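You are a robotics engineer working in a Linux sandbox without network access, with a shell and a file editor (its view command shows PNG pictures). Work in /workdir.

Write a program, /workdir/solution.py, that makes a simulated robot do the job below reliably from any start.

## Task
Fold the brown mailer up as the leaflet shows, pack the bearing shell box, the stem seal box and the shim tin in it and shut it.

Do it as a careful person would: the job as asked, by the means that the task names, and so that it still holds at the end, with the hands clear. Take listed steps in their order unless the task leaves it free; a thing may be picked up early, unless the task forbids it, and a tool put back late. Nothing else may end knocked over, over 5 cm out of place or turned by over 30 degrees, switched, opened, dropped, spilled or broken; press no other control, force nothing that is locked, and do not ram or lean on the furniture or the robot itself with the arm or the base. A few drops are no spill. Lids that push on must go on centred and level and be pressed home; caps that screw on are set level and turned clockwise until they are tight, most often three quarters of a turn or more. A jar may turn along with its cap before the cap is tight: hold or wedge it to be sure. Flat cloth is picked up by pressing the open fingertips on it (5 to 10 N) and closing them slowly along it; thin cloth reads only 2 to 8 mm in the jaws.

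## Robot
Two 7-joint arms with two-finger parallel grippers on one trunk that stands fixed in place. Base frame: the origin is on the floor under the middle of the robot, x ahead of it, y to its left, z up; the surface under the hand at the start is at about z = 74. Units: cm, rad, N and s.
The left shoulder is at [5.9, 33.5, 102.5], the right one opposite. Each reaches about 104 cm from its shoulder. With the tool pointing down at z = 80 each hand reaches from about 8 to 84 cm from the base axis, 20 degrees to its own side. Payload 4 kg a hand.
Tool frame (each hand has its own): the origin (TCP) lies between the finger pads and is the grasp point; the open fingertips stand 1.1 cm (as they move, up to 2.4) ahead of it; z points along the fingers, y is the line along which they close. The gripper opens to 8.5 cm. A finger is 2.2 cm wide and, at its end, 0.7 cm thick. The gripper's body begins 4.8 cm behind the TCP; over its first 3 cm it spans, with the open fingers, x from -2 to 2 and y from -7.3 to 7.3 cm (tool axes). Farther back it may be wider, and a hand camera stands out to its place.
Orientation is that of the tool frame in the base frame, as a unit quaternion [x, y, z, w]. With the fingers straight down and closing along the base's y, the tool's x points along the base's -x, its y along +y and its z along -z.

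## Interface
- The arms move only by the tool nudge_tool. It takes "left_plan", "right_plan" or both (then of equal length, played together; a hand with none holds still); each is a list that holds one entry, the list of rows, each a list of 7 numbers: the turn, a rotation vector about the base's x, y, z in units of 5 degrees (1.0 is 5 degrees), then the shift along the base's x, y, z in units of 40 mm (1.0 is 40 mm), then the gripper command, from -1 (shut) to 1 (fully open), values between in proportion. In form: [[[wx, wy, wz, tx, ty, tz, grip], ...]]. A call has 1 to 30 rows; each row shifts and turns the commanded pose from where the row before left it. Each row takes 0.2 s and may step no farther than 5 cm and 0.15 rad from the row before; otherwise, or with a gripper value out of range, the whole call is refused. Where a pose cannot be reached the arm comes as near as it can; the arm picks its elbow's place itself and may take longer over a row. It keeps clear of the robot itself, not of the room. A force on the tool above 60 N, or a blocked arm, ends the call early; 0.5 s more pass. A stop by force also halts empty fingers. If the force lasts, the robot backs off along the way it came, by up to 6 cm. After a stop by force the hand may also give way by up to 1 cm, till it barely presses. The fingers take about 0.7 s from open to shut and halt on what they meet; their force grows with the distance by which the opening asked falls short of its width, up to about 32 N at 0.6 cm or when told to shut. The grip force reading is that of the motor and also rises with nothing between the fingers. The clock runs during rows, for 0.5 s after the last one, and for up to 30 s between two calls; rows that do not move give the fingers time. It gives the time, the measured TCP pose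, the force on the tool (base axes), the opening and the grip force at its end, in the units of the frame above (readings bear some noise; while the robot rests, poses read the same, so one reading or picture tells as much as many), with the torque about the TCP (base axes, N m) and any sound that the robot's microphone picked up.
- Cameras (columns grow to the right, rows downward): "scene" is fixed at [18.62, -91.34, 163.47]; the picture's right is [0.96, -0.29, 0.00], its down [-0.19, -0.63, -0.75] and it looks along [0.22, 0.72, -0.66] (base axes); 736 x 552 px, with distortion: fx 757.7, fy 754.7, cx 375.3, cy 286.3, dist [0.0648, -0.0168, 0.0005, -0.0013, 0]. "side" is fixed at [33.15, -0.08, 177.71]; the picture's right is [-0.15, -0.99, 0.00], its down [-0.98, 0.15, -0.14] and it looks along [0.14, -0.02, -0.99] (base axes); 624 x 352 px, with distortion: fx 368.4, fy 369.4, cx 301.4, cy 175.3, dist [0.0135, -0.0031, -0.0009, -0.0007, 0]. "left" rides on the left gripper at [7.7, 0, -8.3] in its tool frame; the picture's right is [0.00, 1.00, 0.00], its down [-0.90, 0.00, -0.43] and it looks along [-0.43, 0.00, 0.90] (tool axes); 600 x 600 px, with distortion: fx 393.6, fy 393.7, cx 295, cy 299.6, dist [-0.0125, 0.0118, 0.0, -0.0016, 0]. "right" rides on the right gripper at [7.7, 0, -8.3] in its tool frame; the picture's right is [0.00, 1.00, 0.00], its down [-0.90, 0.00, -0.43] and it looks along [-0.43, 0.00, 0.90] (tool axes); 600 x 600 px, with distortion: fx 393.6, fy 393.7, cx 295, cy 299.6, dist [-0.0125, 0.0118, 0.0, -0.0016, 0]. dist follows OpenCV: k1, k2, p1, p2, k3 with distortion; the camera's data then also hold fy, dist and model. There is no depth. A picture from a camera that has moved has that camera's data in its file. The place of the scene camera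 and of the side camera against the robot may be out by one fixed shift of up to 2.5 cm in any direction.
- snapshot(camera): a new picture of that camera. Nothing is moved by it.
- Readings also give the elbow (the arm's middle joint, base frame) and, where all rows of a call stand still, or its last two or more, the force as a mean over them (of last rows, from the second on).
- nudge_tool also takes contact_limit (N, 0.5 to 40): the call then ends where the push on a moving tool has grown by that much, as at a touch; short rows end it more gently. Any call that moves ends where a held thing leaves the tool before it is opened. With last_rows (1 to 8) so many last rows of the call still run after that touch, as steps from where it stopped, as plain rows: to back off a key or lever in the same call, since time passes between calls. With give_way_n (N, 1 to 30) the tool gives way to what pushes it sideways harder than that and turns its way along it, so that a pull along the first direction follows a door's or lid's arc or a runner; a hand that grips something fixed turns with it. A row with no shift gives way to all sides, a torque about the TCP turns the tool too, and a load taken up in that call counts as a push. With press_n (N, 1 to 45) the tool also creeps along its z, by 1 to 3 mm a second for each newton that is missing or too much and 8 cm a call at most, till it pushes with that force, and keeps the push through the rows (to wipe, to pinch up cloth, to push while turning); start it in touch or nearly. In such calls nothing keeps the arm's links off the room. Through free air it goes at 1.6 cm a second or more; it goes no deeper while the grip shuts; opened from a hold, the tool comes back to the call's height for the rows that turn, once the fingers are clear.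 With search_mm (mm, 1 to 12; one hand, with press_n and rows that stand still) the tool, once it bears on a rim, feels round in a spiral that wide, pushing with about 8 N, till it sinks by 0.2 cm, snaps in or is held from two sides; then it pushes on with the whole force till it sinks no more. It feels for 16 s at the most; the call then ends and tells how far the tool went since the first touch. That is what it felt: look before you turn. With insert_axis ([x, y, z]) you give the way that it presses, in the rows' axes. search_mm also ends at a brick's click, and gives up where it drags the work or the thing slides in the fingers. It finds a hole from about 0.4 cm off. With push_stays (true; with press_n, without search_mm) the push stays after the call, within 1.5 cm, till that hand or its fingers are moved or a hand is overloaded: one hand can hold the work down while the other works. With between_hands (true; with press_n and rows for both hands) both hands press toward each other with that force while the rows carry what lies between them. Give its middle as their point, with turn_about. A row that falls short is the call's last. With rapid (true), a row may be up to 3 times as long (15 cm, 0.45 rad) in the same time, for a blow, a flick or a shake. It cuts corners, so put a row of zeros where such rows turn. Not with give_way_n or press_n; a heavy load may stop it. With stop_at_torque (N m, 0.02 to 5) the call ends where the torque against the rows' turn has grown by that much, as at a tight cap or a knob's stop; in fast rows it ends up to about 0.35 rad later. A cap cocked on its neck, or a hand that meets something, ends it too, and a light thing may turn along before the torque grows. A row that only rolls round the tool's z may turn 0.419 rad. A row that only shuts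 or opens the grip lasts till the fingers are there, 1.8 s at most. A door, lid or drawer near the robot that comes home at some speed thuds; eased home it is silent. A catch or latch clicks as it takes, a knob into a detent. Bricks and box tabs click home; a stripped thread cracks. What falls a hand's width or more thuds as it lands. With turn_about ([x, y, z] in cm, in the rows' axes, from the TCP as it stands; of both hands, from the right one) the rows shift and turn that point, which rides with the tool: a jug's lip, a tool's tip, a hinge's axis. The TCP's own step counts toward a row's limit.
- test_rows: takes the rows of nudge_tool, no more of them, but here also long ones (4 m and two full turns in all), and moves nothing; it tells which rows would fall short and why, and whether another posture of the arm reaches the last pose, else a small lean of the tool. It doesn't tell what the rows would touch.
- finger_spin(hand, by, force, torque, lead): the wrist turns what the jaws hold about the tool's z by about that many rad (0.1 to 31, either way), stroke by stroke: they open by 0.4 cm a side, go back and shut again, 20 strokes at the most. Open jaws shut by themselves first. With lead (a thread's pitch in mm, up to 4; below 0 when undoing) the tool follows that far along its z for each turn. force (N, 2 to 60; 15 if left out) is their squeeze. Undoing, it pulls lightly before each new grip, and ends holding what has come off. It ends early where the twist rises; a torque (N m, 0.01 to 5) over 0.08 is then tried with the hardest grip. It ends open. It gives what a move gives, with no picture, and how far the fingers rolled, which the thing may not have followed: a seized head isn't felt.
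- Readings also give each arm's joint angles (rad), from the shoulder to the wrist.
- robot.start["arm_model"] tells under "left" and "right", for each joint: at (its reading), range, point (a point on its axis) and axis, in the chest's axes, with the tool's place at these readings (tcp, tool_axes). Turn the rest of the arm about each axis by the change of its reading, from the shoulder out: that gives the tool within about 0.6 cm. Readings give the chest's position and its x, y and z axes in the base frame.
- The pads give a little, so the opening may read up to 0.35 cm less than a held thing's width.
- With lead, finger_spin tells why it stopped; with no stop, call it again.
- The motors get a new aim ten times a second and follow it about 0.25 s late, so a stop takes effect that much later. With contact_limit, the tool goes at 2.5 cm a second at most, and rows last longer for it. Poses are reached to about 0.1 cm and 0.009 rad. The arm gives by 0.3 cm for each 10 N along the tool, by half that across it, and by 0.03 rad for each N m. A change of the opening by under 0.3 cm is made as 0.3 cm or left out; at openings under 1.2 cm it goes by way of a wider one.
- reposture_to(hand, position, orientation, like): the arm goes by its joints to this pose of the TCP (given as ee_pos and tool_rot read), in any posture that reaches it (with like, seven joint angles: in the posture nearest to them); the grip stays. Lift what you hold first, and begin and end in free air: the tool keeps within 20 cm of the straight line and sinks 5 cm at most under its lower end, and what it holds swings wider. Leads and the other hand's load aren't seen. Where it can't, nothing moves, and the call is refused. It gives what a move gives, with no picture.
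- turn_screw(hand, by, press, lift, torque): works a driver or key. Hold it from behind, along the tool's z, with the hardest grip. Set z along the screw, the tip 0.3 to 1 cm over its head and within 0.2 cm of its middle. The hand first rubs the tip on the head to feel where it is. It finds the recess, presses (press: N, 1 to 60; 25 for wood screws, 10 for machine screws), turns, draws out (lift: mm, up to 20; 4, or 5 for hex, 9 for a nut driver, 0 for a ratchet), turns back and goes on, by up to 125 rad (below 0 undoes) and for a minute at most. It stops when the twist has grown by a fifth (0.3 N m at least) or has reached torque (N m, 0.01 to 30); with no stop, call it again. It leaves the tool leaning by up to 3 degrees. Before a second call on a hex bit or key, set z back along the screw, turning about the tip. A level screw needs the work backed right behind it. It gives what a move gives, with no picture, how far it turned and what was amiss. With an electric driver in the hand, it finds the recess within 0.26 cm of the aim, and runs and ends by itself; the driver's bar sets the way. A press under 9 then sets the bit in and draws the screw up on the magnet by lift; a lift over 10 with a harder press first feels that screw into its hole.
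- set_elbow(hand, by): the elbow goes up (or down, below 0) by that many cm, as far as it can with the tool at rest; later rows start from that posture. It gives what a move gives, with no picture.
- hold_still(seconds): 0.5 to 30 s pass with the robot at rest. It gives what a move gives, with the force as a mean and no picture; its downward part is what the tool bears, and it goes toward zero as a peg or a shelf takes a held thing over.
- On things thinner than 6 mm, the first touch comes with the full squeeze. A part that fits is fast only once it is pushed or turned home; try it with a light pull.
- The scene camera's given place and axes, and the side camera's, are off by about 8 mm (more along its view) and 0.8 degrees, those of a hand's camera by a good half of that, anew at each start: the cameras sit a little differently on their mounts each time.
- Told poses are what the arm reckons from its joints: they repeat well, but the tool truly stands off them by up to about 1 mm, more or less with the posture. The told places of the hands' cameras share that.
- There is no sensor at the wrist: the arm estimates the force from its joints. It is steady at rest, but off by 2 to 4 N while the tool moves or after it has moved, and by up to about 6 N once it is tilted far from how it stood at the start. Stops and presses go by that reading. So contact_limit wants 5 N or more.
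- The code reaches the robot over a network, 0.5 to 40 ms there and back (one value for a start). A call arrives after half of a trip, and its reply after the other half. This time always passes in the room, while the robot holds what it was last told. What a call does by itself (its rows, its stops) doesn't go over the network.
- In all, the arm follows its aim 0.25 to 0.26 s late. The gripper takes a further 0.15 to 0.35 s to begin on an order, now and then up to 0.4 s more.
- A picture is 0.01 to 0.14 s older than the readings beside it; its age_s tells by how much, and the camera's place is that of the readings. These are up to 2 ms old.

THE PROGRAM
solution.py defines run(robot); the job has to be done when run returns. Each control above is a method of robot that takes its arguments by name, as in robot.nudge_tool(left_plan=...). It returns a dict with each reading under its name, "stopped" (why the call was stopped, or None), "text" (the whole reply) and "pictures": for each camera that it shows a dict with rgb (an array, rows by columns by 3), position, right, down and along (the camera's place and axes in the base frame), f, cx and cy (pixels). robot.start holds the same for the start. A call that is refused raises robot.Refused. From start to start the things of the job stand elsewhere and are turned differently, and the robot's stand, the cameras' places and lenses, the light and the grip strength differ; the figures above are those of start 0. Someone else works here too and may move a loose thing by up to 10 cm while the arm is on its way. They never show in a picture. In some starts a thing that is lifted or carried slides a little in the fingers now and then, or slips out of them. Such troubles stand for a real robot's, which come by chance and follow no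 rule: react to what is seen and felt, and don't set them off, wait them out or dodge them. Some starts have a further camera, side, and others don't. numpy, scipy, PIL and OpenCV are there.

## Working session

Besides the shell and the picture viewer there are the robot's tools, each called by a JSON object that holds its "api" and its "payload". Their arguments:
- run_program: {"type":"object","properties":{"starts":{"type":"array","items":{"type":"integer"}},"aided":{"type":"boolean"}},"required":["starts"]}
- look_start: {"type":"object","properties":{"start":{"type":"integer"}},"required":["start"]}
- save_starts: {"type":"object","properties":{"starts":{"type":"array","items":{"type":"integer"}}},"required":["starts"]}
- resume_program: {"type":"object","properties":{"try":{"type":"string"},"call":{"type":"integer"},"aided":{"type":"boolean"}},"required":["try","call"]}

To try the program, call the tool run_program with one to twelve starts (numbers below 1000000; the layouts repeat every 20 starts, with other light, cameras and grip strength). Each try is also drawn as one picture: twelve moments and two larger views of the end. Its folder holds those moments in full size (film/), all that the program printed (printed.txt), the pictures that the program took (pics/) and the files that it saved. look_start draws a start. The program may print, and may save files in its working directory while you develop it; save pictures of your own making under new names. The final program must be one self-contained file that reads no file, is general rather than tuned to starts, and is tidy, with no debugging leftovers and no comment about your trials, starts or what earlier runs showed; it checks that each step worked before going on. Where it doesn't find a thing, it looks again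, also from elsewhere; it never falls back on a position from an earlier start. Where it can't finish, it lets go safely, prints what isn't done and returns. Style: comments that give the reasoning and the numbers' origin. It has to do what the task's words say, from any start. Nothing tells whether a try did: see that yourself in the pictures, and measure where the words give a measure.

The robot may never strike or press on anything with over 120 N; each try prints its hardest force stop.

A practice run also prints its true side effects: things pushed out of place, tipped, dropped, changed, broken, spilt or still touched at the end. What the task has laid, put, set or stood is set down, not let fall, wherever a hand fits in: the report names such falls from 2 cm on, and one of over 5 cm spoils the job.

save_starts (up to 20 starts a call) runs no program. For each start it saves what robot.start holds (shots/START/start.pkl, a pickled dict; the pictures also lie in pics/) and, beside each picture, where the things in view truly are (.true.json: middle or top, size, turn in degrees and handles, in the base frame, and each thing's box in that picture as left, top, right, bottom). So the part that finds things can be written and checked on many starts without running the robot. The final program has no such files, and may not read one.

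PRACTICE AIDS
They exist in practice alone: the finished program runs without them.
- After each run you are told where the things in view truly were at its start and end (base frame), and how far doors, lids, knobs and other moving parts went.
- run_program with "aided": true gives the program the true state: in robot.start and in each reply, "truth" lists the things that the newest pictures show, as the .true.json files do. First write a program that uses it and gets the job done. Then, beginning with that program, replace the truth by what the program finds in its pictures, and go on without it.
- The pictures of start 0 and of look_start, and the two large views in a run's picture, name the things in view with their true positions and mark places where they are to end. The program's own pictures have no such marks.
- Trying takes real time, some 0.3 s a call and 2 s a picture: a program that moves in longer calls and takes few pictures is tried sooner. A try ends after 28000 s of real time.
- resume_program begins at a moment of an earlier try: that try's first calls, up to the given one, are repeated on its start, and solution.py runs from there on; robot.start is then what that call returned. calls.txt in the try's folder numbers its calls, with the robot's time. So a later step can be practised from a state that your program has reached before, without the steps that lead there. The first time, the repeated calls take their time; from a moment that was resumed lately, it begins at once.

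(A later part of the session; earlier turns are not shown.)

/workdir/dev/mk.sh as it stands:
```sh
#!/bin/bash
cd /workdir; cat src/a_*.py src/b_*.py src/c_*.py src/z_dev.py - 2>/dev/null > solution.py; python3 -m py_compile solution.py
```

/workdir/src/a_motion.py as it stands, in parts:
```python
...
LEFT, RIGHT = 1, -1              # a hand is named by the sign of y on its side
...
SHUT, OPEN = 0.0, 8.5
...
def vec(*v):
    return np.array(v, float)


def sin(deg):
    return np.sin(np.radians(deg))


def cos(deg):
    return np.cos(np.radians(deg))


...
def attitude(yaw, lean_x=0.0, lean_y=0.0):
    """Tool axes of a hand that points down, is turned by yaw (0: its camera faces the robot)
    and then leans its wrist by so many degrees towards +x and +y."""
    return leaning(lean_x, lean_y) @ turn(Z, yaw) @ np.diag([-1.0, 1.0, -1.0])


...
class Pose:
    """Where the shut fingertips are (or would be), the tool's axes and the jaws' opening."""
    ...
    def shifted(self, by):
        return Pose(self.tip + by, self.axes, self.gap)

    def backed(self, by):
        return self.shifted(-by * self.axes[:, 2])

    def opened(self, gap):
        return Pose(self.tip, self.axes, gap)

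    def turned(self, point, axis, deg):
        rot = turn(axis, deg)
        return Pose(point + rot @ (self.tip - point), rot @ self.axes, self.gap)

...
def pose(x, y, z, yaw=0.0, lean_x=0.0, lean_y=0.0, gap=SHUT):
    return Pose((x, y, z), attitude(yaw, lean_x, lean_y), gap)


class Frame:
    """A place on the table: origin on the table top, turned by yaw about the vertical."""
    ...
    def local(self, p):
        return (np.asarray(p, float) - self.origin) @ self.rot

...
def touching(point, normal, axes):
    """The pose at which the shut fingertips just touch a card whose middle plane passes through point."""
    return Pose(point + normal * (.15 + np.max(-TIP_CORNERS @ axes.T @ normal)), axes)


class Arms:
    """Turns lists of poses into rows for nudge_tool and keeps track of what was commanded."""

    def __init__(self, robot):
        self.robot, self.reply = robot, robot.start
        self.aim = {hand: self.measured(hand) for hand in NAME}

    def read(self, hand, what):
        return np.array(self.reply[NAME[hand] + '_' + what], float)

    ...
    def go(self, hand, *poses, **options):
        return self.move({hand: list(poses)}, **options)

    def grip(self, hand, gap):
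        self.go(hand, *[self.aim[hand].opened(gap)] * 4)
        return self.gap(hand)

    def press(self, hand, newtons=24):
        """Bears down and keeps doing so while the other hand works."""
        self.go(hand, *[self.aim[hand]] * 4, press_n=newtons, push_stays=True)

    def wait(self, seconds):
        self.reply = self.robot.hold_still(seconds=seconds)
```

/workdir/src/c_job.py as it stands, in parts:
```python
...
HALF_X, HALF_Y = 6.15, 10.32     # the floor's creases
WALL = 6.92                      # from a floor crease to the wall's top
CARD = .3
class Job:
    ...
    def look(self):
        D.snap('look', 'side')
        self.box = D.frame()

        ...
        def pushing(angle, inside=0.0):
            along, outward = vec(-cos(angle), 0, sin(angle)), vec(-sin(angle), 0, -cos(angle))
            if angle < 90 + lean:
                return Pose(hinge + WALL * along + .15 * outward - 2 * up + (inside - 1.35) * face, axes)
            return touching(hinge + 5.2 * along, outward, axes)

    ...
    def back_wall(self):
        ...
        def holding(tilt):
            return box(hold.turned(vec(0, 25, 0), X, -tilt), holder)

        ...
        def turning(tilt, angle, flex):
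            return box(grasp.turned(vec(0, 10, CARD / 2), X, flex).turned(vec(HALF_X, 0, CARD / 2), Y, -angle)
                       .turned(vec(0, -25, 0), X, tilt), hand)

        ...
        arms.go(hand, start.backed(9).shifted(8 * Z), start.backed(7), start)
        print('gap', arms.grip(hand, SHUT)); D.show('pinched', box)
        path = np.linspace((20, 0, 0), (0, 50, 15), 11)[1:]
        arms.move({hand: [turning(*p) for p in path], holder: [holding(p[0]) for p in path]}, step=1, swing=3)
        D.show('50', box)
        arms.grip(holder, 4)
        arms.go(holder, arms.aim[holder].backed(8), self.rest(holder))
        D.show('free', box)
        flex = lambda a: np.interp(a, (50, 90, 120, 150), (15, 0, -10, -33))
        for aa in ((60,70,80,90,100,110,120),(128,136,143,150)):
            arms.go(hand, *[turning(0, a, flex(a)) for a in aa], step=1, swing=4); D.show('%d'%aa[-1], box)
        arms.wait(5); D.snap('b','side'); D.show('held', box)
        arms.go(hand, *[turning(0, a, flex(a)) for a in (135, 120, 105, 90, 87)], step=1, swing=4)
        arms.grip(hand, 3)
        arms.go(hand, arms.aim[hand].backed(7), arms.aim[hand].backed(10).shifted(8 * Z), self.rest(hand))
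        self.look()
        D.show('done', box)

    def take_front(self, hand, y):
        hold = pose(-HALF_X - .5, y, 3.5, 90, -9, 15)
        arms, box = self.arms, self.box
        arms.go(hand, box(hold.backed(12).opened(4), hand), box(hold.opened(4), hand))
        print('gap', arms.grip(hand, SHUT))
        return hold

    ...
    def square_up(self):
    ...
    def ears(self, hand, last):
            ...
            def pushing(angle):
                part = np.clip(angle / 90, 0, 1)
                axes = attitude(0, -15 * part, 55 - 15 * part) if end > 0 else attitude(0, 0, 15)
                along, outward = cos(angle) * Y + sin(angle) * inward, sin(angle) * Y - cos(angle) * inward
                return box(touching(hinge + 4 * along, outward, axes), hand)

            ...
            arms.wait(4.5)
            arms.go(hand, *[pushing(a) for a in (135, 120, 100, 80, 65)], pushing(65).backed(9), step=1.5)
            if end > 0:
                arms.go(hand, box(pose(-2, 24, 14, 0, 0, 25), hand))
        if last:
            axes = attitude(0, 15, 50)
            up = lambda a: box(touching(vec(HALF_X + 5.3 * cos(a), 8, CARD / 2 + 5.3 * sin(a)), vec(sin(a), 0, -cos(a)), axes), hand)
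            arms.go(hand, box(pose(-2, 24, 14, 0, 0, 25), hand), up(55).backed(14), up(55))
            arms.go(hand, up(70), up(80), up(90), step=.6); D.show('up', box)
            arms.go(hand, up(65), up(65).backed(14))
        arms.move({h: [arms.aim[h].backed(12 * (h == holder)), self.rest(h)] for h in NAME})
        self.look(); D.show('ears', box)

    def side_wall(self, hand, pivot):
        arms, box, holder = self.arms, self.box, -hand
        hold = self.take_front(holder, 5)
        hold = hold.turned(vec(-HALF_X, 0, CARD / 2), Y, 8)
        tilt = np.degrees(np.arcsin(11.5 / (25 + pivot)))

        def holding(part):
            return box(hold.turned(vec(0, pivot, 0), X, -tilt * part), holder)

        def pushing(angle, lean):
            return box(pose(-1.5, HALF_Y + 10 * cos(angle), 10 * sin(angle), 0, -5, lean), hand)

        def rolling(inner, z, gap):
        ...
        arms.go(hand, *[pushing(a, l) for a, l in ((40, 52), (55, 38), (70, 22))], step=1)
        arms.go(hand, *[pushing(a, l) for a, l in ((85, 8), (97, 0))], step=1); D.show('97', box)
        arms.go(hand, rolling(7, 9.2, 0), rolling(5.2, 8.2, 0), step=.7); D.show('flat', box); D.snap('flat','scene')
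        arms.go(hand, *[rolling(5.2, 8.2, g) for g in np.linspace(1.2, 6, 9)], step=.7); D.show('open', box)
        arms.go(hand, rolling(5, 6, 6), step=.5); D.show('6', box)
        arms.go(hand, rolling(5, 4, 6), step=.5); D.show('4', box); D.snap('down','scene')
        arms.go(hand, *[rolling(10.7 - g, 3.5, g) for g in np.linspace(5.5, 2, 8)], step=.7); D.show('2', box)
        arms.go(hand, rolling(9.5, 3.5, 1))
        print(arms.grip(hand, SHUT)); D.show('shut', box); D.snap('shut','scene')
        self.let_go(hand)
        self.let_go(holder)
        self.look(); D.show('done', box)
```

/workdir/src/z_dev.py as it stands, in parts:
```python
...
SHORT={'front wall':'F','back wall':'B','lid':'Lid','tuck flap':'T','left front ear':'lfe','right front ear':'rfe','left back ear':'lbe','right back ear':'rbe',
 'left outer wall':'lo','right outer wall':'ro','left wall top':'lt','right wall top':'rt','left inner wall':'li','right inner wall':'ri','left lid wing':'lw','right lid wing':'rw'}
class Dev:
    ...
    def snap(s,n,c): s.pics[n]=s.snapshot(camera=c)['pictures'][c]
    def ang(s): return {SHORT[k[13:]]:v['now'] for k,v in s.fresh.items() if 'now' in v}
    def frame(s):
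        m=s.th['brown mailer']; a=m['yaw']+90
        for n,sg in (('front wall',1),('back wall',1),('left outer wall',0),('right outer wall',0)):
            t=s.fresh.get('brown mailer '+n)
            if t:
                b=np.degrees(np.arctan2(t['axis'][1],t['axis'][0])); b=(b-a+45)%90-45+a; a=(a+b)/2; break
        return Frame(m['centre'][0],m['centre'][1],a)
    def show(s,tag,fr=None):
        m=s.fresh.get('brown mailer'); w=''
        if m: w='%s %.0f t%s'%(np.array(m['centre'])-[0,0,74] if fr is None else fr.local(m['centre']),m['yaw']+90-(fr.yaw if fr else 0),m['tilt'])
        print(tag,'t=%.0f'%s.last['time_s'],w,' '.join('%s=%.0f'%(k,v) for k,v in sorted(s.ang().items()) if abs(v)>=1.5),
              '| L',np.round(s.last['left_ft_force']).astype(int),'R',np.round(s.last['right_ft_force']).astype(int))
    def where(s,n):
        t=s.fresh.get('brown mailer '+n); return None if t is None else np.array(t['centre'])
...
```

```bash
cd /workdir; grep -n " 11[34]\.\| 19[0-9]\.\|10[01]\." runs/027_start8/calls.txt; dev/mk.sh <<'E'
def test(j):
    j.look(); arms,box=j.arms,j.box
    hold = pose(3.5, 7, CARD, 0, 0, 20)
    arms.go(RIGHT, box(hold.backed(12), RIGHT), box(hold.backed(.5), RIGHT)); arms.press(RIGHT)
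    g=lambda a,gap=0: box(pose(-HALF_X,6,4.2,90,0,15,gap).turned(vec(-HALF_X,0,.15),Y,a-90))
    arms.go(LEFT,g(81,4).backed(10),g(81,4))
    def F():
        D.snap('s','side'); a=D.ang().get('F')
        if a is None:
            p=box.local(D.where('right front ear')); a=np.degrees(np.arctan2(p[2]-.15,-p[0]-HALF_X))
        return a
    now=F();print(now)
    for a,t in ((76,5),(90,.5),(90,8),(70,.5),(70,6),(90,.5),(100,5),(115,5),(125,5),(60,5),(100,5)):
        arms.go(LEFT,g(now,4)); arms.grip(LEFT,0)
        arms.go(LEFT,*[g(x) for x in np.linspace(now,a,4)],step=1); arms.wait(t); h=F()
        b=(a+2*now)/3 if a<110 else 85
        arms.go(LEFT,*[g(x) for x in np.linspace(a,b,4)],step=1); arms.grip(LEFT,5); n1=F(); arms.wait(4); now=F()
        print('to',a,'for',t,'held %.1f  rest %.1f %.1f'%(h,n1,now))
E
```

```text
44:44 100.3 s nudge_tool
45:45 100.3 s snapshot
50:50 113.7 s nudge_tool
51:51 113.7 s snapshot
76:76 191.9 s nudge_tool
77:77 193.8 s nudge_tool
78:78 195.6 s nudge_tool
79:79 199.2 s nudge_tool
80:80 199.2 s snapshot
```

{"api": "resume_program", "payload": {"try": "027_start8", "call": 51, "aided": true}}

```text
start 8: the program ran to its end; ended at 282 s after 98 calls; force stops 0; side effects: mailer is still touched; mailer front is still touched; picture: runs/028_start8/film.png
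truly, at the start (base frame, cm): brown mailer middle [49.3, 3.4, 74.1], turned -88.0 degrees; bearing shell box middle [43.7, -29.4, 74.8], turned -174.0 degrees; brown mailer inside top [49.7, 3.4, 74.3], turned -88.0 degrees; stem seal box middle [58.2, 35.8, 74.8], turned 175.0 degrees; shim tin middle [72.9, -16.8, 74.8], turned -79.0 degrees; brown mailer right inner wall middle [50.0, -17.9, 74.2], turned to 0.0 degrees (shut 90.0, open 0.0); brown mailer right wall top middle [49.8, -14.2, 74.2], turned to 0.0 degrees (shut 90.0, open 0.0); brown mailer right outer wall middle [49.7, -10.4, 74.1], turned to -0.0 degrees (shut 90.0, open 0.0); brown mailer right front ear middle [40.2, -9.7, 74.2], turned to -0.0 degrees (shut 90.0, open 0.0); brown mailer left inner wall middle [48.6, 24.7, 74.1], turned to 0.0 degrees (shut 90.0, open 0.0); brown mailer left wall top middle [48.7, 21.0, 74.1], turned to 0.0 degrees (shut 90.0, open 0.0); brown mailer left outer wall middle [48.8, 17.2, 74.1], turned to -0.0 degrees (shut 90.0, open 0.0); brown mailer right back ear middle [59.2, -9.1, 74.1], turned to 0.0 degrees (shut 90.0, open 0.0); brown mailer left back ear middle [58.3, 16.4, 74.1], turned to 0.0 degrees (shut 90.0, open 0.0); brown mailer left front ear middle [39.4, 15.8, 74.1], turned to -0.0 degrees (shut 90.0, open 0.0); brown mailer left lid wing middle [68.0, 15.8, 74.1], turned to 0.0 degrees (shut 90.0, open 0.0)
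truly, at the end (base frame, cm): brown mailer middle [45.4, 2.5, 74.1], turned -90.0 degrees; bearing shell box middle [43.7, -29.4, 74.8], turned -174.0 degrees; brown mailer inside top [45.8, 2.5, 74.3], turned -90.0 degrees; stem seal box middle [58.2, 35.8, 74.8], turned 175.0 degrees; shim tin middle [72.9, -16.8, 74.8], turned -79.0 degrees; brown mailer right back ear middle [52.8, -10.3, 77.2], turned to -7.7 degrees (shut 90.0, open 0.0); brown mailer front wall middle [37.8, 2.5, 77.2], turned to 63.9 degrees (shut 90.0, open 0.0); brown mailer left front ear middle [37.9, 15.3, 77.1], turned to -0.8 degrees (shut 90.0, open 0.0); brown mailer right outer wall middle [45.3, -11.3, 74.2], turned to 0.1 degrees (shut 90.0, open 0.0); brown mailer back wall middle [52.6, 2.4, 77.5], turned to 73.6 degrees (shut 90.0, open 0.0); brown mailer right wall top middle [45.3, -15.1, 74.2], turned to 0.5 degrees (shut 90.0, open 0.0); brown mailer right front ear middle [37.7, -10.2, 77.1], turned to -0.6 degrees (shut 90.0, open 0.0); brown mailer right lid wing middle [55.2, -9.4, 86.6], turned to -0.0 degrees (shut 90.0, open 0.0); brown mailer left outer wall middle [45.6, 16.3, 74.2], turned to 0.0 degrees (shut 90.0, open 0.0); brown mailer lid middle [55.3, 2.4, 86.5], turned to -0.2 degrees (shut 90.0, open 0.0); brown mailer right inner wall middle [45.3, -18.9, 74.2], turned to 0.4 degrees (shut 90.0, open 0.0)
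truly, parts that move: brown mailer right inner wall turns from 90 (shut) to 0 (open) degrees: 0 at the start, 0 to 3 on the way, 0.4 at the end; brown mailer right wall top turns from 90 (shut) to 0 (open) degrees: 0 at the start, 0 to 3.7 on the way, 0.5 at the end; brown mailer right outer wall turns from 90 (shut) to 0 (open) degrees: -0 at the start, -0 to 2.1 on the way, 0.1 at the end; brown mailer right front ear turns from 90 (shut) to 0 (open) degrees: -0 at the start, -1 to -0 on the way, -0.6 at the end; brown mailer left inner wall turns from 90 (shut) to 0 (open) degrees: 0 at the start, 0 to 1 on the way, 1 at the end; brown mailer left wall top turns from 90 (shut) to 0 (open) degrees: 0 at the start, 0 to 1.3 on the way, 0.8 at the end; brown mailer left outer wall turns from 90 (shut) to 0 (open) degrees: -0 at the start, -0 to 2.1 on the way, 0 at the end; brown mailer right back ear turns from 90 (shut) to 0 (open) degrees: 0 at the start, -20.9 to 0 on the way, -7.7 at the end
81.2
to 76 for 5 held 75.7  rest 79.3 79.3
to 90 for 0.5 held 89.4  rest 81.5 81.5
to 90 for 8 held 89.5  rest 81.5 81.5
to 70 for 0.5 held 69.5  rest 77.5 77.5
to 70 for 6 held 69.5  rest 74.4 74.4
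to 90 for 0.5 held 89.8  rest 79.4 79.4
to 100 for 5 held 99.3  rest 81.5 81.5
to 115 for 5 held 114.4  rest 81.5 81.5
to 125 for 5 held 124.3  rest 81.5 81.5
  note: left hand out of reach, approached as far as the arm can: row 7 (row 7: joint 4 at its end (1 is at the shoulder); short by 0.4 cm and 0.052 rad)
FAILED a pose was out of reach
at fail t=282 [45.4  2.5  0.1] 0 t0 B=74 F=64 rbe=-8 | L [3 1 1] R [ 0 -2 25]
```

```bash
cd /workdir; python3 - <<'E'
s=open('src/c_job.py').read()
s=s.replace("(50, 90, 120, 150), (15, 0, -10, -33))","(50, 90, 120, 155), (15, 0, -10, -36))").replace("(128,136,143,150)","(128,136,143,150,155)")
s=s.replace("*[turning(0, a, flex(a)) for a in (135, 120, 105, 90, 87)]","*[turning(0, a, min(flex(a), -12)) for a in (145, 135, 120, 105, 90, 87)]")
s=s.replace("arms.go(hand, up(70), up(80), up(90), step=.6); D.show('up', box)","arms.go(hand, up(70), up(80), up(91), step=.6); arms.wait(9); D.show('up', box)")
i=s.index("        def pushing(angle, lean):"); j=s.index("        print(arms.grip(hand, SHUT)); D.show('shut'")
s=s[:i]+'''        def pushing(wall, roll, lean=0.0, outer=None):
            """The inner finger touches the inner wall 4 cm from its crease; the outer one is at y = outer."""
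            def way(angle):
                return vec(0, cos(angle), sin(angle))
            axes, normal = attitude(0, -5, lean), way(wall + roll - 90)
            point = vec(-1.5, HALF_Y, CARD / 2) + WALL * way(wall) + .69 * way(wall + roll / 2) + 4 * way(wall + roll)
            finger = touching(point, normal, axes) if wall + roll <= 180 else Pose(point + normal * CARD / 2, axes)
            gap = 0 if outer is None else outer - finger.tip[1]
            return box(finger.shifted(gap / 2 * Y).backed(-shortening(gap)).opened(gap), hand)

        arms.go(holder, holding(.5), holding(1), step=1, swing=2.5)
        under = pushing(22, 14, 62)
        arms.go(hand, under.shifted(box.rot @ vec(0, 12 * hand, 8)), under.shifted(box.rot @ vec(0, 9 * hand, 0)), under)
        arms.go(holder, holding(.5), holding(0), step=1, swing=2.5); D.show('down', box)
        arms.go(hand, pushing(45, 24, 46), pushing(65, 32, 28), pushing(80, 42, 10), pushing(85, 58), step=1); D.show('85', box)
        arms.go(hand, *[pushing(85, 58, 0, y) for y in np.linspace(9.3, 12.6, 7)]); D.show('open', box)
        arms.go(hand, pushing(86, 76, 0, 12.5), pushing(86, 94, 0, 12.4), pushing(86, 112, 0, 12.1), step=.4); D.show('112', box)
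        arms.go(hand, *[pushing(87, r, 0, y) for r, y in np.linspace((116, 11.9), (132, 11.1), 6)]); D.show('132', box)
        arms.go(hand, *[pushing(88, r, 0, y) for r, y in np.linspace((135, 11.05), (165, 10.8), 9)]); D.show('165', box)
        arms.go(hand, box(pose(-1.5, 10, 3.4, 0, -5, 0, 1.2), hand))
'''+s[j:]
open('src/c_job.py','w').write(s)
s=open('src/a_motion.py').read()
s=s.replace('''class Arms:''','''def shortening(gap):
    """The fingers swing on links, so their tips draw back as they open: 1.3 cm when fully open."""
    return 1.3 * (gap / OPEN) ** 2.5


class Arms:''')
open('src/a_motion.py','w').write(s)
E
dev/mk.sh <<'E'
def test(j):
    j.look(); j.edge=29.8
    j.back_wall()
    j.square_up()
    j.ears(LEFT,0); j.ears(RIGHT,1)
    j.side_wall(LEFT,25)
E
```

```text
(no output)
```

{"api": "resume_program", "payload": {"try": "024_start8", "call": 27, "aided": true}}

```text
start 8: the program ran to its end; ended at 256 s after 72 calls; force stops 0; side effects: none; picture: runs/029_start8/film.png
truly, at the start (base frame, cm): brown mailer middle [49.3, 3.4, 74.1], turned -88.0 degrees; bearing shell box middle [43.7, -29.4, 74.8], turned -174.0 degrees; brown mailer inside top [49.7, 3.4, 74.3], turned -88.0 degrees; stem seal box middle [58.2, 35.8, 74.8], turned 175.0 degrees; shim tin middle [72.9, -16.8, 74.8], turned -79.0 degrees; brown mailer right inner wall middle [50.0, -17.9, 74.2], turned to 0.0 degrees (shut 90.0, open 0.0); brown mailer right wall top middle [49.8, -14.2, 74.2], turned to 0.0 degrees (shut 90.0, open 0.0); brown mailer right outer wall middle [49.7, -10.4, 74.1], turned to -0.0 degrees (shut 90.0, open 0.0); brown mailer right front ear middle [40.2, -9.7, 74.2], turned to -0.0 degrees (shut 90.0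, open 0.0); brown mailer left inner wall middle [48.6, 24.7, 74.1], turned to 0.0 degrees (shut 90.0, open 0.0); brown mailer left wall top middle [48.7, 21.0, 74.1], turned to 0.0 degrees (shut 90.0, open 0.0); brown mailer left outer wall middle [48.8, 17.2, 74.1], turned to -0.0 degrees (shut 90.0, open 0.0); brown mailer right back ear middle [59.2, -9.1, 74.1], turned to 0.0 degrees (shut 90.0, open 0.0); brown mailer left back ear middle [58.3, 16.4, 74.1], turned to 0.0 degrees (shut 90.0, open 0.0); brown mailer left front ear middle [39.4, 15.8, 74.1], turned to -0.0 degrees (shut 90.0, open 0.0); brown mailer left lid wing middle [68.0, 15.8, 74.1], turned to 0.0 degrees (shut 90.0, open 0.0)
truly, at the end (base frame, cm): brown mailer middle [46.3, 1.3, 74.1], turned -96.0 degrees; bearing shell box middle [43.7, -29.4, 74.8], turned -174.0 degrees; brown mailer inside top [46.7, 1.3, 74.3], turned -96.0 degrees; stem seal box middle [58.2, 35.8, 74.8], turned 175.0 degrees; shim tin middle [72.9, -16.8, 74.8], turned -79.0 degrees; brown mailer right lid wing middle [53.2, -11.3, 86.9], turned to 1.2 degrees (shut 90.0, open 0.0); brown mailer left lid wing middle [55.8, 12.2, 86.9], turned to 0.0 degrees (shut 90.0, open 0.0); brown mailer left inner wall middle [47.6, 13.0, 81.8], turned to 69.1 degrees (shut 90.0, open 0.0); brown mailer left wall top middle [47.9, 16.0, 79.9], turned to 31.9 degrees (shut 90.0, open 0.0); brown mailer tuck flap middle [55.9, 0.3, 95.8], turned to -0.0 degrees (shut 90.0, open 0.0); brown mailer right front ear middle [41.4, -8.4, 77.8], turned to 85.2 degrees (shut 90.0, open 0.0); brown mailer right inner wall middle [44.0, -19.8, 74.4], turned to 1.1 degrees (shut 90.0, open 0.0); brown mailer right back ear middle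 [49.2, -9.2, 77.9], turned to 85.3 degrees (shut 90.0, open 0.0); brown mailer right wall top middle [44.4, -16.1, 74.2], turned to 1.0 degrees (shut 90.0, open 0.0); brown mailer left front ear middle [43.6, 11.7, 77.8], turned to 89.4 degrees (shut 90.0, open 0.0); brown mailer left outer wall middle [47.7, 13.8, 76.8], turned to 51.0 degrees (shut 90.0, open 0.0)
truly, parts that move: brown mailer right inner wall turns from 90 (shut) to 0 (open) degrees: 0 at the start, 0 to 2.9 on the way, 1.1 at the end; brown mailer right wall top turns from 90 (shut) to 0 (open) degrees: 0 at the start, 0 to 3.3 on the way, 1 at the end; brown mailer right outer wall turns from 90 (shut) to 0 (open) degrees: -0 at the start, -0 to 6.7 on the way, 0.4 at the end; brown mailer right front ear turns from 90 (shut) to 0 (open) degrees: -0 at the start, -1 to 147.8 on the way, 85.2 at the end; brown mailer left inner wall turns from 90 (shut) to 0 (open) degrees: 0 at the start, 0 to 120.9 on the way, 69.1 at the end; brown mailer left wall top turns from 90 (shut) to 0 (open) degrees: 0 at the start, 0 to 59.1 on the way, 31.9 at the end; brown mailer left outer wall turns from 90 (shut) to 0 (open) degrees: -0 at the start, -0 to 90.4 on the way, 51 at the end; brown mailer right back ear turns from 90 (shut) to 0 (open) degrees: 0 at the start, -27.8 to 147.2 on the way, 85.3 at the end
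gap 0.27
gap 0.27
pinched t=66 [ 0.1  -1.62  8.7 ] 0 t20 F=85 | L [-1  0  3] R [ 0 -1  0]
50 t=70 [ 0.1  -0.01  0.3 ] 0 t1 B=48 F=86 lbe=15 | L [0 3 3] R [ 0 -1  1]
free t=76 [ 0.08 -0.21  0.2 ] 1 t1 B=48 F=81 lbe=15 | L [-1  3  3] R [0 0 0]
120 t=81 [-0.01 -0.1   0.2 ] 0 t1 B=119 F=81 lbe=-9 | L [0 0 0] R [0 0 0]
155 t=84 [-0.42 -0.15  0.1 ] -1 t0 B=144 F=81 lbe=-30 rbe=-13 | L [0 1 8] R [0 0 0]
held t=90 [-0.92 -0.09  0.4 ] -3 t2 B=148 F=81 lbe=-34 lo=2 rbe=-28 | L [-1  0  6] R [0 0 0]
done t=101 [-1.58  1.1   0.2 ] -9 t0 lbe=-9 rbe=-12 | L [-2  2 -1] R [0 0 0]
gap 0.27
squared t=115 [ 0.3 -0.1  0.1] -1 t0 lbe=-9 rbe=-12 | L [-2  0 -1] R [0 0 1]
150 t=127 [0.  0.  0.1] 0 t0 B=75 F=81 lbe=143 rbe=-11 | L [-2  2  2] R [-4 -6 23]
150 t=143 [ 0.8  -0.09  0.1 ] -5 t0 B=75 F=71 lbe=83 lfe=154 rbe=-11 | L [ 0  1 -1] R [ 2 -7 25]
ears t=154 [ 0.7  -0.09  0.1 ] -5 t0 lfe=90 rbe=-11 | L [-1  0 -2] R [1 1 0]
150 t=166 [0.  0.  0.1] -0 t0 B=76 F=70 lbe=82 lfe=89 rbe=147 | L [-5  8 22] R [0 0 0]
150 t=183 [ 0.11 -0.09  0.1 ] 1 t0 B=76 F=75 lbe=82 lfe=89 rbe=86 rfe=148 | L [-5  7 23] R [ 1 -1  0]
up t=206 [ 0.12 -0.19  0.1 ] 1 t0 B=92 F=75 lbe=82 lfe=89 rbe=86 rfe=86 | L [-4  6 23] R [ 3  0 -1]
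ears t=210 [ 0.12 -0.19  0.1 ] 1 t0 lfe=89 rbe=86 rfe=86 | L [-1  1 -1] R [0 2 0]
gap 0.27
  LOW ELBOW left [20.99, 70.41, 90.4]
  LOW ELBOW left [20.9, 70.41, 90.32]
down t=224 [ 0.32 -0.17  0.2 ] -2 t0 B=78 F=88 lbe=82 lfe=89 li=6 lo=16 lt=7 rbe=85 rfe=85 | L [-3  1  0] R [2 0 2]
85 t=228 [ 0.33 -0.37  0.2 ] -2 t0 F=88 lbe=93 lfe=91 li=12 lo=90 lt=40 rbe=85 rfe=85 | L [-2  3  3] R [ 1 -3  0]
open t=230 [ 0.33 -0.27  0.2 ] -2 t0 B=78 F=88 lbe=93 lfe=90 li=11 lo=90 lt=44 rbe=85 rfe=85 | L [-2  0  1] R [ 1 -1  0]
112 t=234 [ 0.33 -0.27  0.2 ] -2 t0 B=78 F=88 lbe=95 lfe=90 li=63 lo=90 lt=59 rbe=85 rfe=85 | L [1 0 4] R [1 1 1]
132 t=235 [ 0.32 -0.17  0.2 ] -2 t0 B=78 F=88 lbe=89 lfe=90 li=90 lo=89 lt=54 rbe=85 rfe=85 | L [ 2 -1  7] R [1 2 0]
165 t=238 [0.3  0.03 0.2 ] -1 t0 B=79 F=88 lbe=89 lfe=90 li=107 lo=89 lt=49 rbe=85 rfe=85 | L [ 1 -8 10] R [2 4 1]
  note: stopped in row 4 (left hand): the held thing left the tool; the commanded pose is now the measured one
0.92
shut t=246 [ 0.22 -0.18  0.2 ] -1 t0 B=82 F=88 lbe=90 lfe=90 li=121 lo=90 lt=59 rbe=85 rfe=85 | L [ 0 -1  0] R [0 0 1]
done t=256 [ 0.23 -0.28  0.1 ] -1 t0 lfe=89 li=69 lo=51 lt=32 rbe=85 rfe=85 | L [-3  0  2] R [1 0 0]
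```

```bash
cd /workdir; grep -n " 20[0-9]\.\| 21[0-9]\." runs/029_start8/calls.txt | tr '\n' ';'; python3 - <<'E'
s=open('src/z_dev.py').read()
s=s.replace("""    def ang(s): return {SHORT[k[13:]]:v['now'] for k,v in s.fresh.items() if 'now' in v}
""","""    def ang(s):
        a={SHORT[k[13:]]:v['now'] for k,v in s.fresh.items() if 'now' in v}; m=s.fresh.get('brown mailer')
        if m and m['tilt']<2:
            f=Frame(m['centre'][0],m['centre'][1],m['yaw']+90)
            w=[s.where(n) for n in('left lid wing','right lid wing')]
            if 'B' not in a and w[0] is not None and w[1] is not None and abs(a.get('Lid',0))<3:
                p=f.local((w[0]+w[1])/2); a['b']=np.degrees(np.arctan2(p[2]-.15,p[0]-6.15))
        return a
""")
open('src/z_dev.py','w').write(s)
E
dev/mk.sh <<'E'
def test(j):
    for i in range(3):
        D.snap('a','side'); D.show('w'); j.arms.wait(4)
    j.look(); arms,box=j.arms,j.box
    hold=j.take_front(RIGHT,5).turned(vec(-HALF_X, 0, CARD / 2), Y, 8)
    D.snap('a','side'); D.show('pinch')
    arms.go(RIGHT,box(hold,RIGHT)); D.snap('a','side'); D.show('90')
    arms.go(RIGHT,box(hold.turned(vec(0,25,0),X,-13),RIGHT),step=1,swing=2.5); D.snap('t','scene'); D.show('tilt')
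    arms.wait(4); D.snap('a','side'); D.show('tilt')
    arms.go(RIGHT,box(hold,RIGHT),step=1,swing=2.5); D.snap('a','side'); D.show('down')
E
```

```text
78:78 205.5 s hold_still;79:79 207.3 s nudge_tool;80:80 210.2 s nudge_tool;81:81 210.2 s snapshot;82:82 214.4 s nudge_tool;83:83 216.3 s nudge_tool;84:84 218.6 s nudge_tool;
```

{"api": "resume_program", "payload": {"try": "029_start8", "call": 79, "aided": true}}

```text
start 8: the program ran to its end; ended at 236 s after 18 calls; force stops 0; side effects: mailer is still touched; mailer front is still touched; picture: runs/030_start8/film.png
truly, at the start (base frame, cm): brown mailer middle [49.3, 3.4, 74.1], turned -88.0 degrees; bearing shell box middle [43.7, -29.4, 74.8], turned -174.0 degrees; brown mailer inside top [49.7, 3.4, 74.3], turned -88.0 degrees; stem seal box middle [58.2, 35.8, 74.8], turned 175.0 degrees; shim tin middle [72.9, -16.8, 74.8], turned -79.0 degrees; brown mailer right inner wall middle [50.0, -17.9, 74.2], turned to 0.0 degrees (shut 90.0, open 0.0); brown mailer right wall top middle [49.8, -14.2, 74.2], turned to 0.0 degrees (shut 90.0, open 0.0); brown mailer right outer wall middle [49.7, -10.4, 74.1], turned to -0.0 degrees (shut 90.0, open 0.0); brown mailer right front ear middle [40.2, -9.7, 74.2], turned to -0.0 degrees (shut 90.0, open 0.0); brown mailer left inner wall middle [48.6, 24.7, 74.1], turned to 0.0 degrees (shut 90.0, open 0.0); brown mailer left wall top middle [48.7, 21.0, 74.1], turned to 0.0 degrees (shut 90.0, open 0.0); brown mailer left outer wall middle [48.8, 17.2, 74.1], turned to -0.0 degrees (shut 90.0, open 0.0); brown mailer right back ear middle [59.2, -9.1, 74.1], turned to 0.0 degrees (shut 90.0, open 0.0); brown mailer left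 back ear middle [58.3, 16.4, 74.1], turned to 0.0 degrees (shut 90.0, open 0.0); brown mailer left front ear middle [39.4, 15.8, 74.1], turned to -0.0 degrees (shut 90.0, open 0.0); brown mailer left lid wing middle [68.0, 15.8, 74.1], turned to 0.0 degrees (shut 90.0, open 0.0)
truly, at the end (base frame, cm): brown mailer middle [46.0, 1.4, 74.1], turned -96.0 degrees; bearing shell box middle [43.7, -29.4, 74.8], turned -174.0 degrees; brown mailer inside top [46.4, 1.4, 74.3], turned -96.0 degrees; stem seal box middle [58.2, 35.8, 74.8], turned 175.0 degrees; shim tin middle [72.9, -16.8, 74.8], turned -79.0 degrees; brown mailer left front ear middle [43.7, 12.1, 77.5], turned to 82.4 degrees (shut 90.0, open 0.0); brown mailer right front ear middle [41.6, -8.4, 77.5], turned to 85.4 degrees (shut 90.0, open 0.0); brown mailer left back ear middle [50.9, 11.3, 77.8], turned to 82.5 degrees (shut 90.0, open 0.0); brown mailer front wall middle [39.9, 2.1, 77.6], turned to 90.2 degrees (shut 90.0, open 0.0); brown mailer back wall middle [52.6, 0.7, 77.6], turned to 82.9 degrees (shut 90.0, open 0.0); brown mailer left outer wall middle [47.5, 15.2, 74.2], turned to 0.7 degrees (shut 90.0, open 0.0); brown mailer right back ear middle [48.8, -9.1, 77.8], turned to 85.5 degrees (shut 90.0, open 0.0); brown mailer right outer wall middle [44.6, -12.3, 74.2], turned to 0.1 degrees (shut 90.0, open 0.0); brown mailer left wall top middle [47.9, 18.9, 74.2], turned to 0.6 degrees (shut 90.0, open 0.0); brown mailer lid middle [53.6, 0.6, 87.0], turned to 1.1 degrees (shut 90.0, open 0.0); brown mailer left lid wing middle [54.8, 12.4, 87.0], turned to 0.0 degrees (shut 90.0, open 0.0)
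truly, parts that move: brown mailer right inner wall turns from 90 (shut) to 0 (open) degrees: 0 at the start, 0 to 2.9 on the way, 0.3 at the end; brown mailer right wall top turns from 90 (shut) to 0 (open) degrees: 0 at the start, 0 to 3.3 on the way, 0.1 at the end; brown mailer right outer wall turns from 90 (shut) to 0 (open) degrees: -0 at the start, -0.3 to 2.1 on the way, 0.1 at the end; brown mailer right front ear turns from 90 (shut) to 0 (open) degrees: -0 at the start, -1 to 147.8 on the way, 85.4 at the end; brown mailer left inner wall turns from 90 (shut) to 0 (open) degrees: 0 at the start, 0 to 1.2 on the way, 0.9 at the end; brown mailer left wall top turns from 90 (shut) to 0 (open) degrees: 0 at the start, 0 to 2.7 on the way, 0.6 at the end; brown mailer left outer wall turns from 90 (shut) to 0 (open) degrees: -0 at the start, -0 to 7.3 on the way, 0.7 at the end; brown mailer right back ear turns from 90 (shut) to 0 (open) degrees: 0 at the start, -27.8 to 147.2 on the way, 85.5 at the end
w t=207 [46.1  1.6  0.1] -5 t0 B=85 F=75 lbe=82 lfe=89 rbe=86 rfe=86 | L [-4  6 23] R [-1 -2 -1]
w t=212 [46.1  1.6  0.1] -5 t0 B=85 F=75 lbe=82 lfe=89 rbe=86 rfe=86 | L [-4  6 23] R [-1 -2 -1]
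w t=216 [46.1  1.6  0.1] -5 t0 B=85 F=75 lbe=82 lfe=89 rbe=86 rfe=86 | L [-4  5 23] R [-1 -2 -1]
gap 0.41
pinch t=227 [46.2  1.5  0.1] -5 t0 B=85 F=79 lbe=82 lfe=88 rbe=86 rfe=85 | L [-1  4 24] R [-1 -1  0]
90 t=228 [46.4  1.5  0.1] -4 t0 B=85 F=81 lbe=82 lfe=86 rbe=86 rfe=85 | L [ 1  3 24] R [-6 -5  2]
tilt t=230 [46.1  0.9  1.4] -4 t7 B=83 F=88 lbe=82 lfe=88 lo=7 rbe=86 rfe=85 rw=43 | L [-6 -5 24] R [  4   8 -13]
tilt t=234 [46.1  0.9  1.4] -4 t7 B=83 F=88 lbe=82 lfe=88 lo=7 rbe=86 rfe=85 rw=43 | L [-6 -6 23] R [  3   7 -12]
down t=236 [46.   1.4  0.1] -6 t0 B=83 F=90 lbe=82 lfe=82 rbe=86 rfe=85 | L [-2  4 22] R [ -6 -10  19]
```

```bash
cd /workdir; python3 - <<'E'
s=open('src/c_job.py').read()
s=s.replace("def side_wall(self, hand, pivot):","def side_wall(self, hand):")
s=s.replace("tilt = np.degrees(np.arcsin(11.5 / (25 + pivot)))","tilt, pivot = 19, HALF_Y + .15")
s=s.replace("""holding(1), step=1, swing=2.5)
        under""","""holding(1), step=1, swing=2.5); D.snap('t','side'); D.show('tilt', box)
        under""")
open('src/c_job.py','w').write(s)
E
dev/mk.sh <<'E'
def test(j):
    j.look()
    j.side_wall(LEFT)
    j.side_wall(RIGHT)
E
```

```text
(no output)
```

{"api": "resume_program", "payload": {"try": "029_start8", "call": 81, "aided": true}}

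```text
start 8: the program ran to its end; ended at 295 s after 39 calls; force stops 0; side effects: none; picture: runs/031_start8/film.png
truly, at the start (base frame, cm): brown mailer middle [49.3, 3.4, 74.1], turned -88.0 degrees; bearing shell box middle [43.7, -29.4, 74.8], turned -174.0 degrees; brown mailer inside top [49.7, 3.4, 74.3], turned -88.0 degrees; stem seal box middle [58.2, 35.8, 74.8], turned 175.0 degrees; shim tin middle [72.9, -16.8, 74.8], turned -79.0 degrees; brown mailer right inner wall middle [50.0, -17.9, 74.2], turned to 0.0 degrees (shut 90.0, open 0.0); brown mailer right wall top middle [49.8, -14.2, 74.2], turned to 0.0 degrees (shut 90.0, open 0.0); brown mailer right outer wall middle [49.7, -10.4, 74.1], turned to -0.0 degrees (shut 90.0, open 0.0); brown mailer right front ear middle [40.2, -9.7, 74.2], turned to -0.0 degrees (shut 90.0, open 0.0); brown mailer left inner wall middle [48.6, 24.7, 74.1], turned to 0.0 degrees (shut 90.0, open 0.0); brown mailer left wall top middle [48.7, 21.0, 74.1], turned to 0.0 degrees (shut 90.0, open 0.0); brown mailer left outer wall middle [48.8, 17.2, 74.1], turned to -0.0 degrees (shut 90.0, open 0.0); brown mailer right back ear middle [59.2, -9.1, 74.1], turned to 0.0 degrees (shut 90.0, open 0.0); brown mailer left back ear middle [58.3, 16.4, 74.1], turned to 0.0 degrees (shut 90.0, open 0.0); brown mailer left front ear middle [39.4, 15.8, 74.1], turned to -0.0 degrees (shut 90.0, open 0.0); brown mailer left lid wing middle [68.0, 15.8, 74.1], turned to 0.0 degrees (shut 90.0, open 0.0)
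truly, at the end (base frame, cm): brown mailer middle [46.7, 1.6, 74.1], turned -95.0 degrees; bearing shell box middle [43.7, -29.4, 74.8], turned -174.0 degrees; brown mailer inside top [47.1, 1.6, 74.3], turned -95.0 degrees; stem seal box middle [58.2, 35.8, 74.8], turned 175.0 degrees; shim tin middle [72.9, -16.8, 74.8], turned -79.0 degrees; brown mailer right lid wing middle [53.7, -10.9, 86.9], turned to 1.1 degrees (shut 90.0, open 0.0); brown mailer left lid wing middle [55.9, 12.6, 86.9], turned to 0.0 degrees (shut 90.0, open 0.0); brown mailer right inner wall middle [45.6, -10.2, 81.8], turned to 66.1 degrees (shut 90.0, open 0.0); brown mailer left inner wall middle [47.8, 13.4, 81.8], turned to 64.2 degrees (shut 90.0, open 0.0); brown mailer right wall top middle [45.3, -13.1, 79.8], turned to 34.5 degrees (shut 90.0, open 0.0); brown mailer left wall top middle [48.0, 16.3, 79.8], turned to 36.3 degrees (shut 90.0, open 0.0); brown mailer tuck flap middle [56.3, 0.7, 95.8], turned to -0.0 degrees (shut 90.0, open 0.0); brown mailer left front ear middle [43.7, 11.9, 77.8], turned to 89.1 degrees (shut 90.0, open 0.0); brown mailer right outer wall middle [45.5, -10.9, 76.8], turned to 50.3 degrees (shut 90.0, open 0.0); brown mailer right front ear middle [41.8, -8.2, 77.8], turned to 85.5 degrees (shut 90.0, open 0.0); brown mailer left outer wall middle [47.8, 14.1, 76.8], turned to 50.0 degrees (shut 90.0, open 0.0)
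truly, parts that move: brown mailer right inner wall turns from 90 (shut) to 0 (open) degrees: 0 at the start, 0 to 121.6 on the way, 66.1 at the end; brown mailer right wall top turns from 90 (shut) to 0 (open) degrees: 0 at the start, 0 to 68 on the way, 34.5 at the end; brown mailer right outer wall turns from 90 (shut) to 0 (open) degrees: -0 at the start, -0 to 90.4 on the way, 50.3 at the end; brown mailer right front ear turns from 90 (shut) to 0 (open) degrees: -0 at the start, -0 to 90.1 on the way, 85.5 at the end; brown mailer left inner wall turns from 90 (shut) to 0 (open) degrees: 0 at the start, 0 to 118.7 on the way, 64.2 at the end; brown mailer left wall top turns from 90 (shut) to 0 (open) degrees: 0 at the start, 0 to 71.6 on the way, 36.3 at the end; brown mailer left outer wall turns from 90 (shut) to 0 (open) degrees: -0 at the start, -0 to 90.4 on the way, 50 at the end; brown mailer right back ear turns from 90 (shut) to 0 (open) degrees: 0 at the start, 0 to 96.8 on the way, 85.6 at the end
9 rbe=85 rfe=85 ro=18 | L [-1  1  0] R [1 0 2]
  LOW ELBOW left [21.4, 70.59, 91.29]
  LOW ELBOW left [21.4, 70.6, 91.41]
down t=225 [ 0.32 -0.17  0.2 ] -2 t0 B=80 F=89 lbe=82 lfe=89 li=6 lo=21 lt=7 rbe=85 rfe=85 ro=6 | L [-1  0  0] R [1 0 0]
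85 t=229 [ 0.33 -0.27  0.2 ] -2 t0 F=89 lbe=91 lfe=90 li=13 lo=90 lt=29 rbe=85 rfe=85 ro=6 | L [-1  3 -1] R [ 1 -2  0]
open t=231 [ 0.32 -0.17  0.1 ] -2 t0 F=89 lbe=91 lfe=90 li=12 lo=90 lt=31 rbe=85 rfe=85 ro=6 | L [-1  1 -1] R [ 1 -2  0]
112 t=234 [ 0.32 -0.17  0.1 ] -2 t0 B=80 F=89 lbe=95 lfe=90 li=35 lo=90 lt=72 rbe=85 rfe=85 ro=6 | L [0 0 5] R [ 1 -1  0]
132 t=236 [ 0.32 -0.17  0.1 ] -2 t0 B=80 F=89 lbe=94 lfe=90 li=63 lo=90 lt=67 rbe=85 rfe=85 ro=6 | L [0 0 4] R [1 0 2]
  note: stopped in row 9 (left hand): the held thing left the tool; the commanded pose is now the measured one
165 t=239 [ 0.31 -0.07  0.2 ] -1 t0 B=81 F=89 lbe=89 lfe=90 li=102 lo=89 lt=60 rbe=85 rfe=85 ro=6 | L [-1 -1  2] R [ 1  2 -1]
0.95
shut t=242 [ 0.21 -0.08  0.2 ] -1 t0 B=82 F=89 lbe=90 lfe=90 li=119 lo=90 lt=61 rbe=85 rfe=85 ro=6 | L [0 0 0] R [0 0 2]
done t=252 [ 0.31 -0.07  0.1 ] -2 t0 b=81 lfe=89 li=64 lo=51 lt=36 rbe=85 rfe=85 | L [-1  1 -1] R [1 0 1]
gap 0.27
tilt t=261 [0.22 0.73 3.5 ] 1 t19 B=79 F=89 lbe=82 lfe=89 li=64 lo=50 lt=36 rbe=85 rfe=85 | L [-2  1  0] R [ 1  2 -1]
  LOW ELBOW right [16.4, -71.9, 90.09]
  LOW ELBOW right [16.31, -71.9, 90.1]
down t=267 [0.18 0.22 0.2 ] 2 t0 B=79 F=89 lbe=82 lfe=89 li=64 lo=50 lt=36 rfe=85 ri=5 ro=22 rt=6 | L [-1  0  2] R [ 1 -1 -2]
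85 t=271 [0.26 0.33 0.1 ] 2 t0 F=89 lfe=89 li=64 lo=50 lt=36 rbe=91 rfe=90 ri=14 ro=90 rt=27 | L [-1  2  3] R [ 0 -2  2]
open t=273 [0.27 0.23 0.1 ] 2 t0 F=89 lfe=89 li=64 lo=50 lt=36 rbe=92 rfe=90 ri=12 ro=90 rt=31 | L [-1  2  0] R [1 0 2]
112 t=276 [0.27 0.23 0.1 ] 2 t0 F=89 lbe=82 lfe=89 li=64 lo=50 lt=36 rbe=97 rfe=90 ri=37 ro=90 rt=68 | L [0 1 1] R [1 1 5]
132 t=278 [0.27 0.23 0.1 ] 2 t0 F=89 lbe=82 lfe=89 li=64 lo=50 lt=36 rbe=94 rfe=90 ri=67 ro=90 rt=62 | L [0 0 1] R [2 0 5]
  note: stopped in row 9 (right hand): the held thing left the tool; the commanded pose is now the measured one
165 t=281 [0.29 0.13 0.2 ] 2 t0 F=89 lbe=82 lfe=89 li=64 lo=50 lt=36 rbe=89 rfe=90 ri=104 ro=89 rt=55 | L [-1 -1  1] R [1 2 2]
0.92
shut t=284 [ 0.21 -0.08  0.2 ] 1 t0 F=89 lbe=82 lfe=89 li=64 lo=50 lt=36 rbe=90 rfe=90 ri=122 ro=90 rt=58 | L [ 0 -2  2] R [0 4 0]
done t=295 [0.29 0.13 0.1 ] 2 t0 b=81 lfe=89 li=64 lo=50 lt=36 rbe=86 rfe=86 ri=66 ro=50 | L [-2  2 -2] R [1 1 1]
```

```bash
cd /workdir; head -4 runs/031_start8/printed.txt;  cat runs/031_start8/calls.txt | tail -40 | head -22| tr '\n' ';'
```

```text
gap 0.27
tilt t=219 [ 0.27 -0.78  3.4 ] -2 t18 B=81 F=90 lbe=82 lfe=89 rbe=85 rfe=85 ro=18 | L [-1  1  0] R [1 0 2]
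  LOW ELBOW left [21.4, 70.59, 91.29]
  LOW ELBOW left [21.4, 70.6, 91.41]
81 210.2 s snapshot;82 210.3 s snapshot;83 214.4 s nudge_tool;84 216.3 s nudge_tool;85 218.6 s nudge_tool;86 218.6 s snapshot;87 222.9 s nudge_tool;88 225.0 s nudge_tool;89 229.1 s nudge_tool;90 231.0 s nudge_tool;91 234.3 s nudge_tool;92 236.0 s nudge_tool;93 239.0 s nudge_tool;94 239.7 s nudge_tool;95 242.0 s nudge_tool;96 242.0 s snapshot;97 243.7 s nudge_tool;98 246.6 s nudge_tool;99 248.5 s nudge_tool;100 252.4 s nudge_tool;101 252.4 s snapshot;102 256.4 s nudge_tool;
```

```bash
cd /workdir; dev/mk.sh <<'E'
def test(j):
    j.look(); arms,box=j.arms,j.box; D.show('start',box)
    p=arms.aim[LEFT]; print(box.local(p.tip),p.gap); p=p.opened(0); arms.aim[RIGHT].gap=0
    for dz in (.3,.6,1,1.5):
        arms.go(LEFT,p.shifted(-dz*Z),step=.2); D.snap('a','side'); D.show('down',box)
    for g in (.8,1.1,1.4,1.8,2.2,3):
        arms.grip(LEFT,g); D.snap('a','side'); D.show('gap %.2f %.0f'%(arms.gap(LEFT),arms.read(LEFT,'finger_force')),box)
    D.snap('l','left');D.snap('r','right')
E
```

```text
(no output)
```

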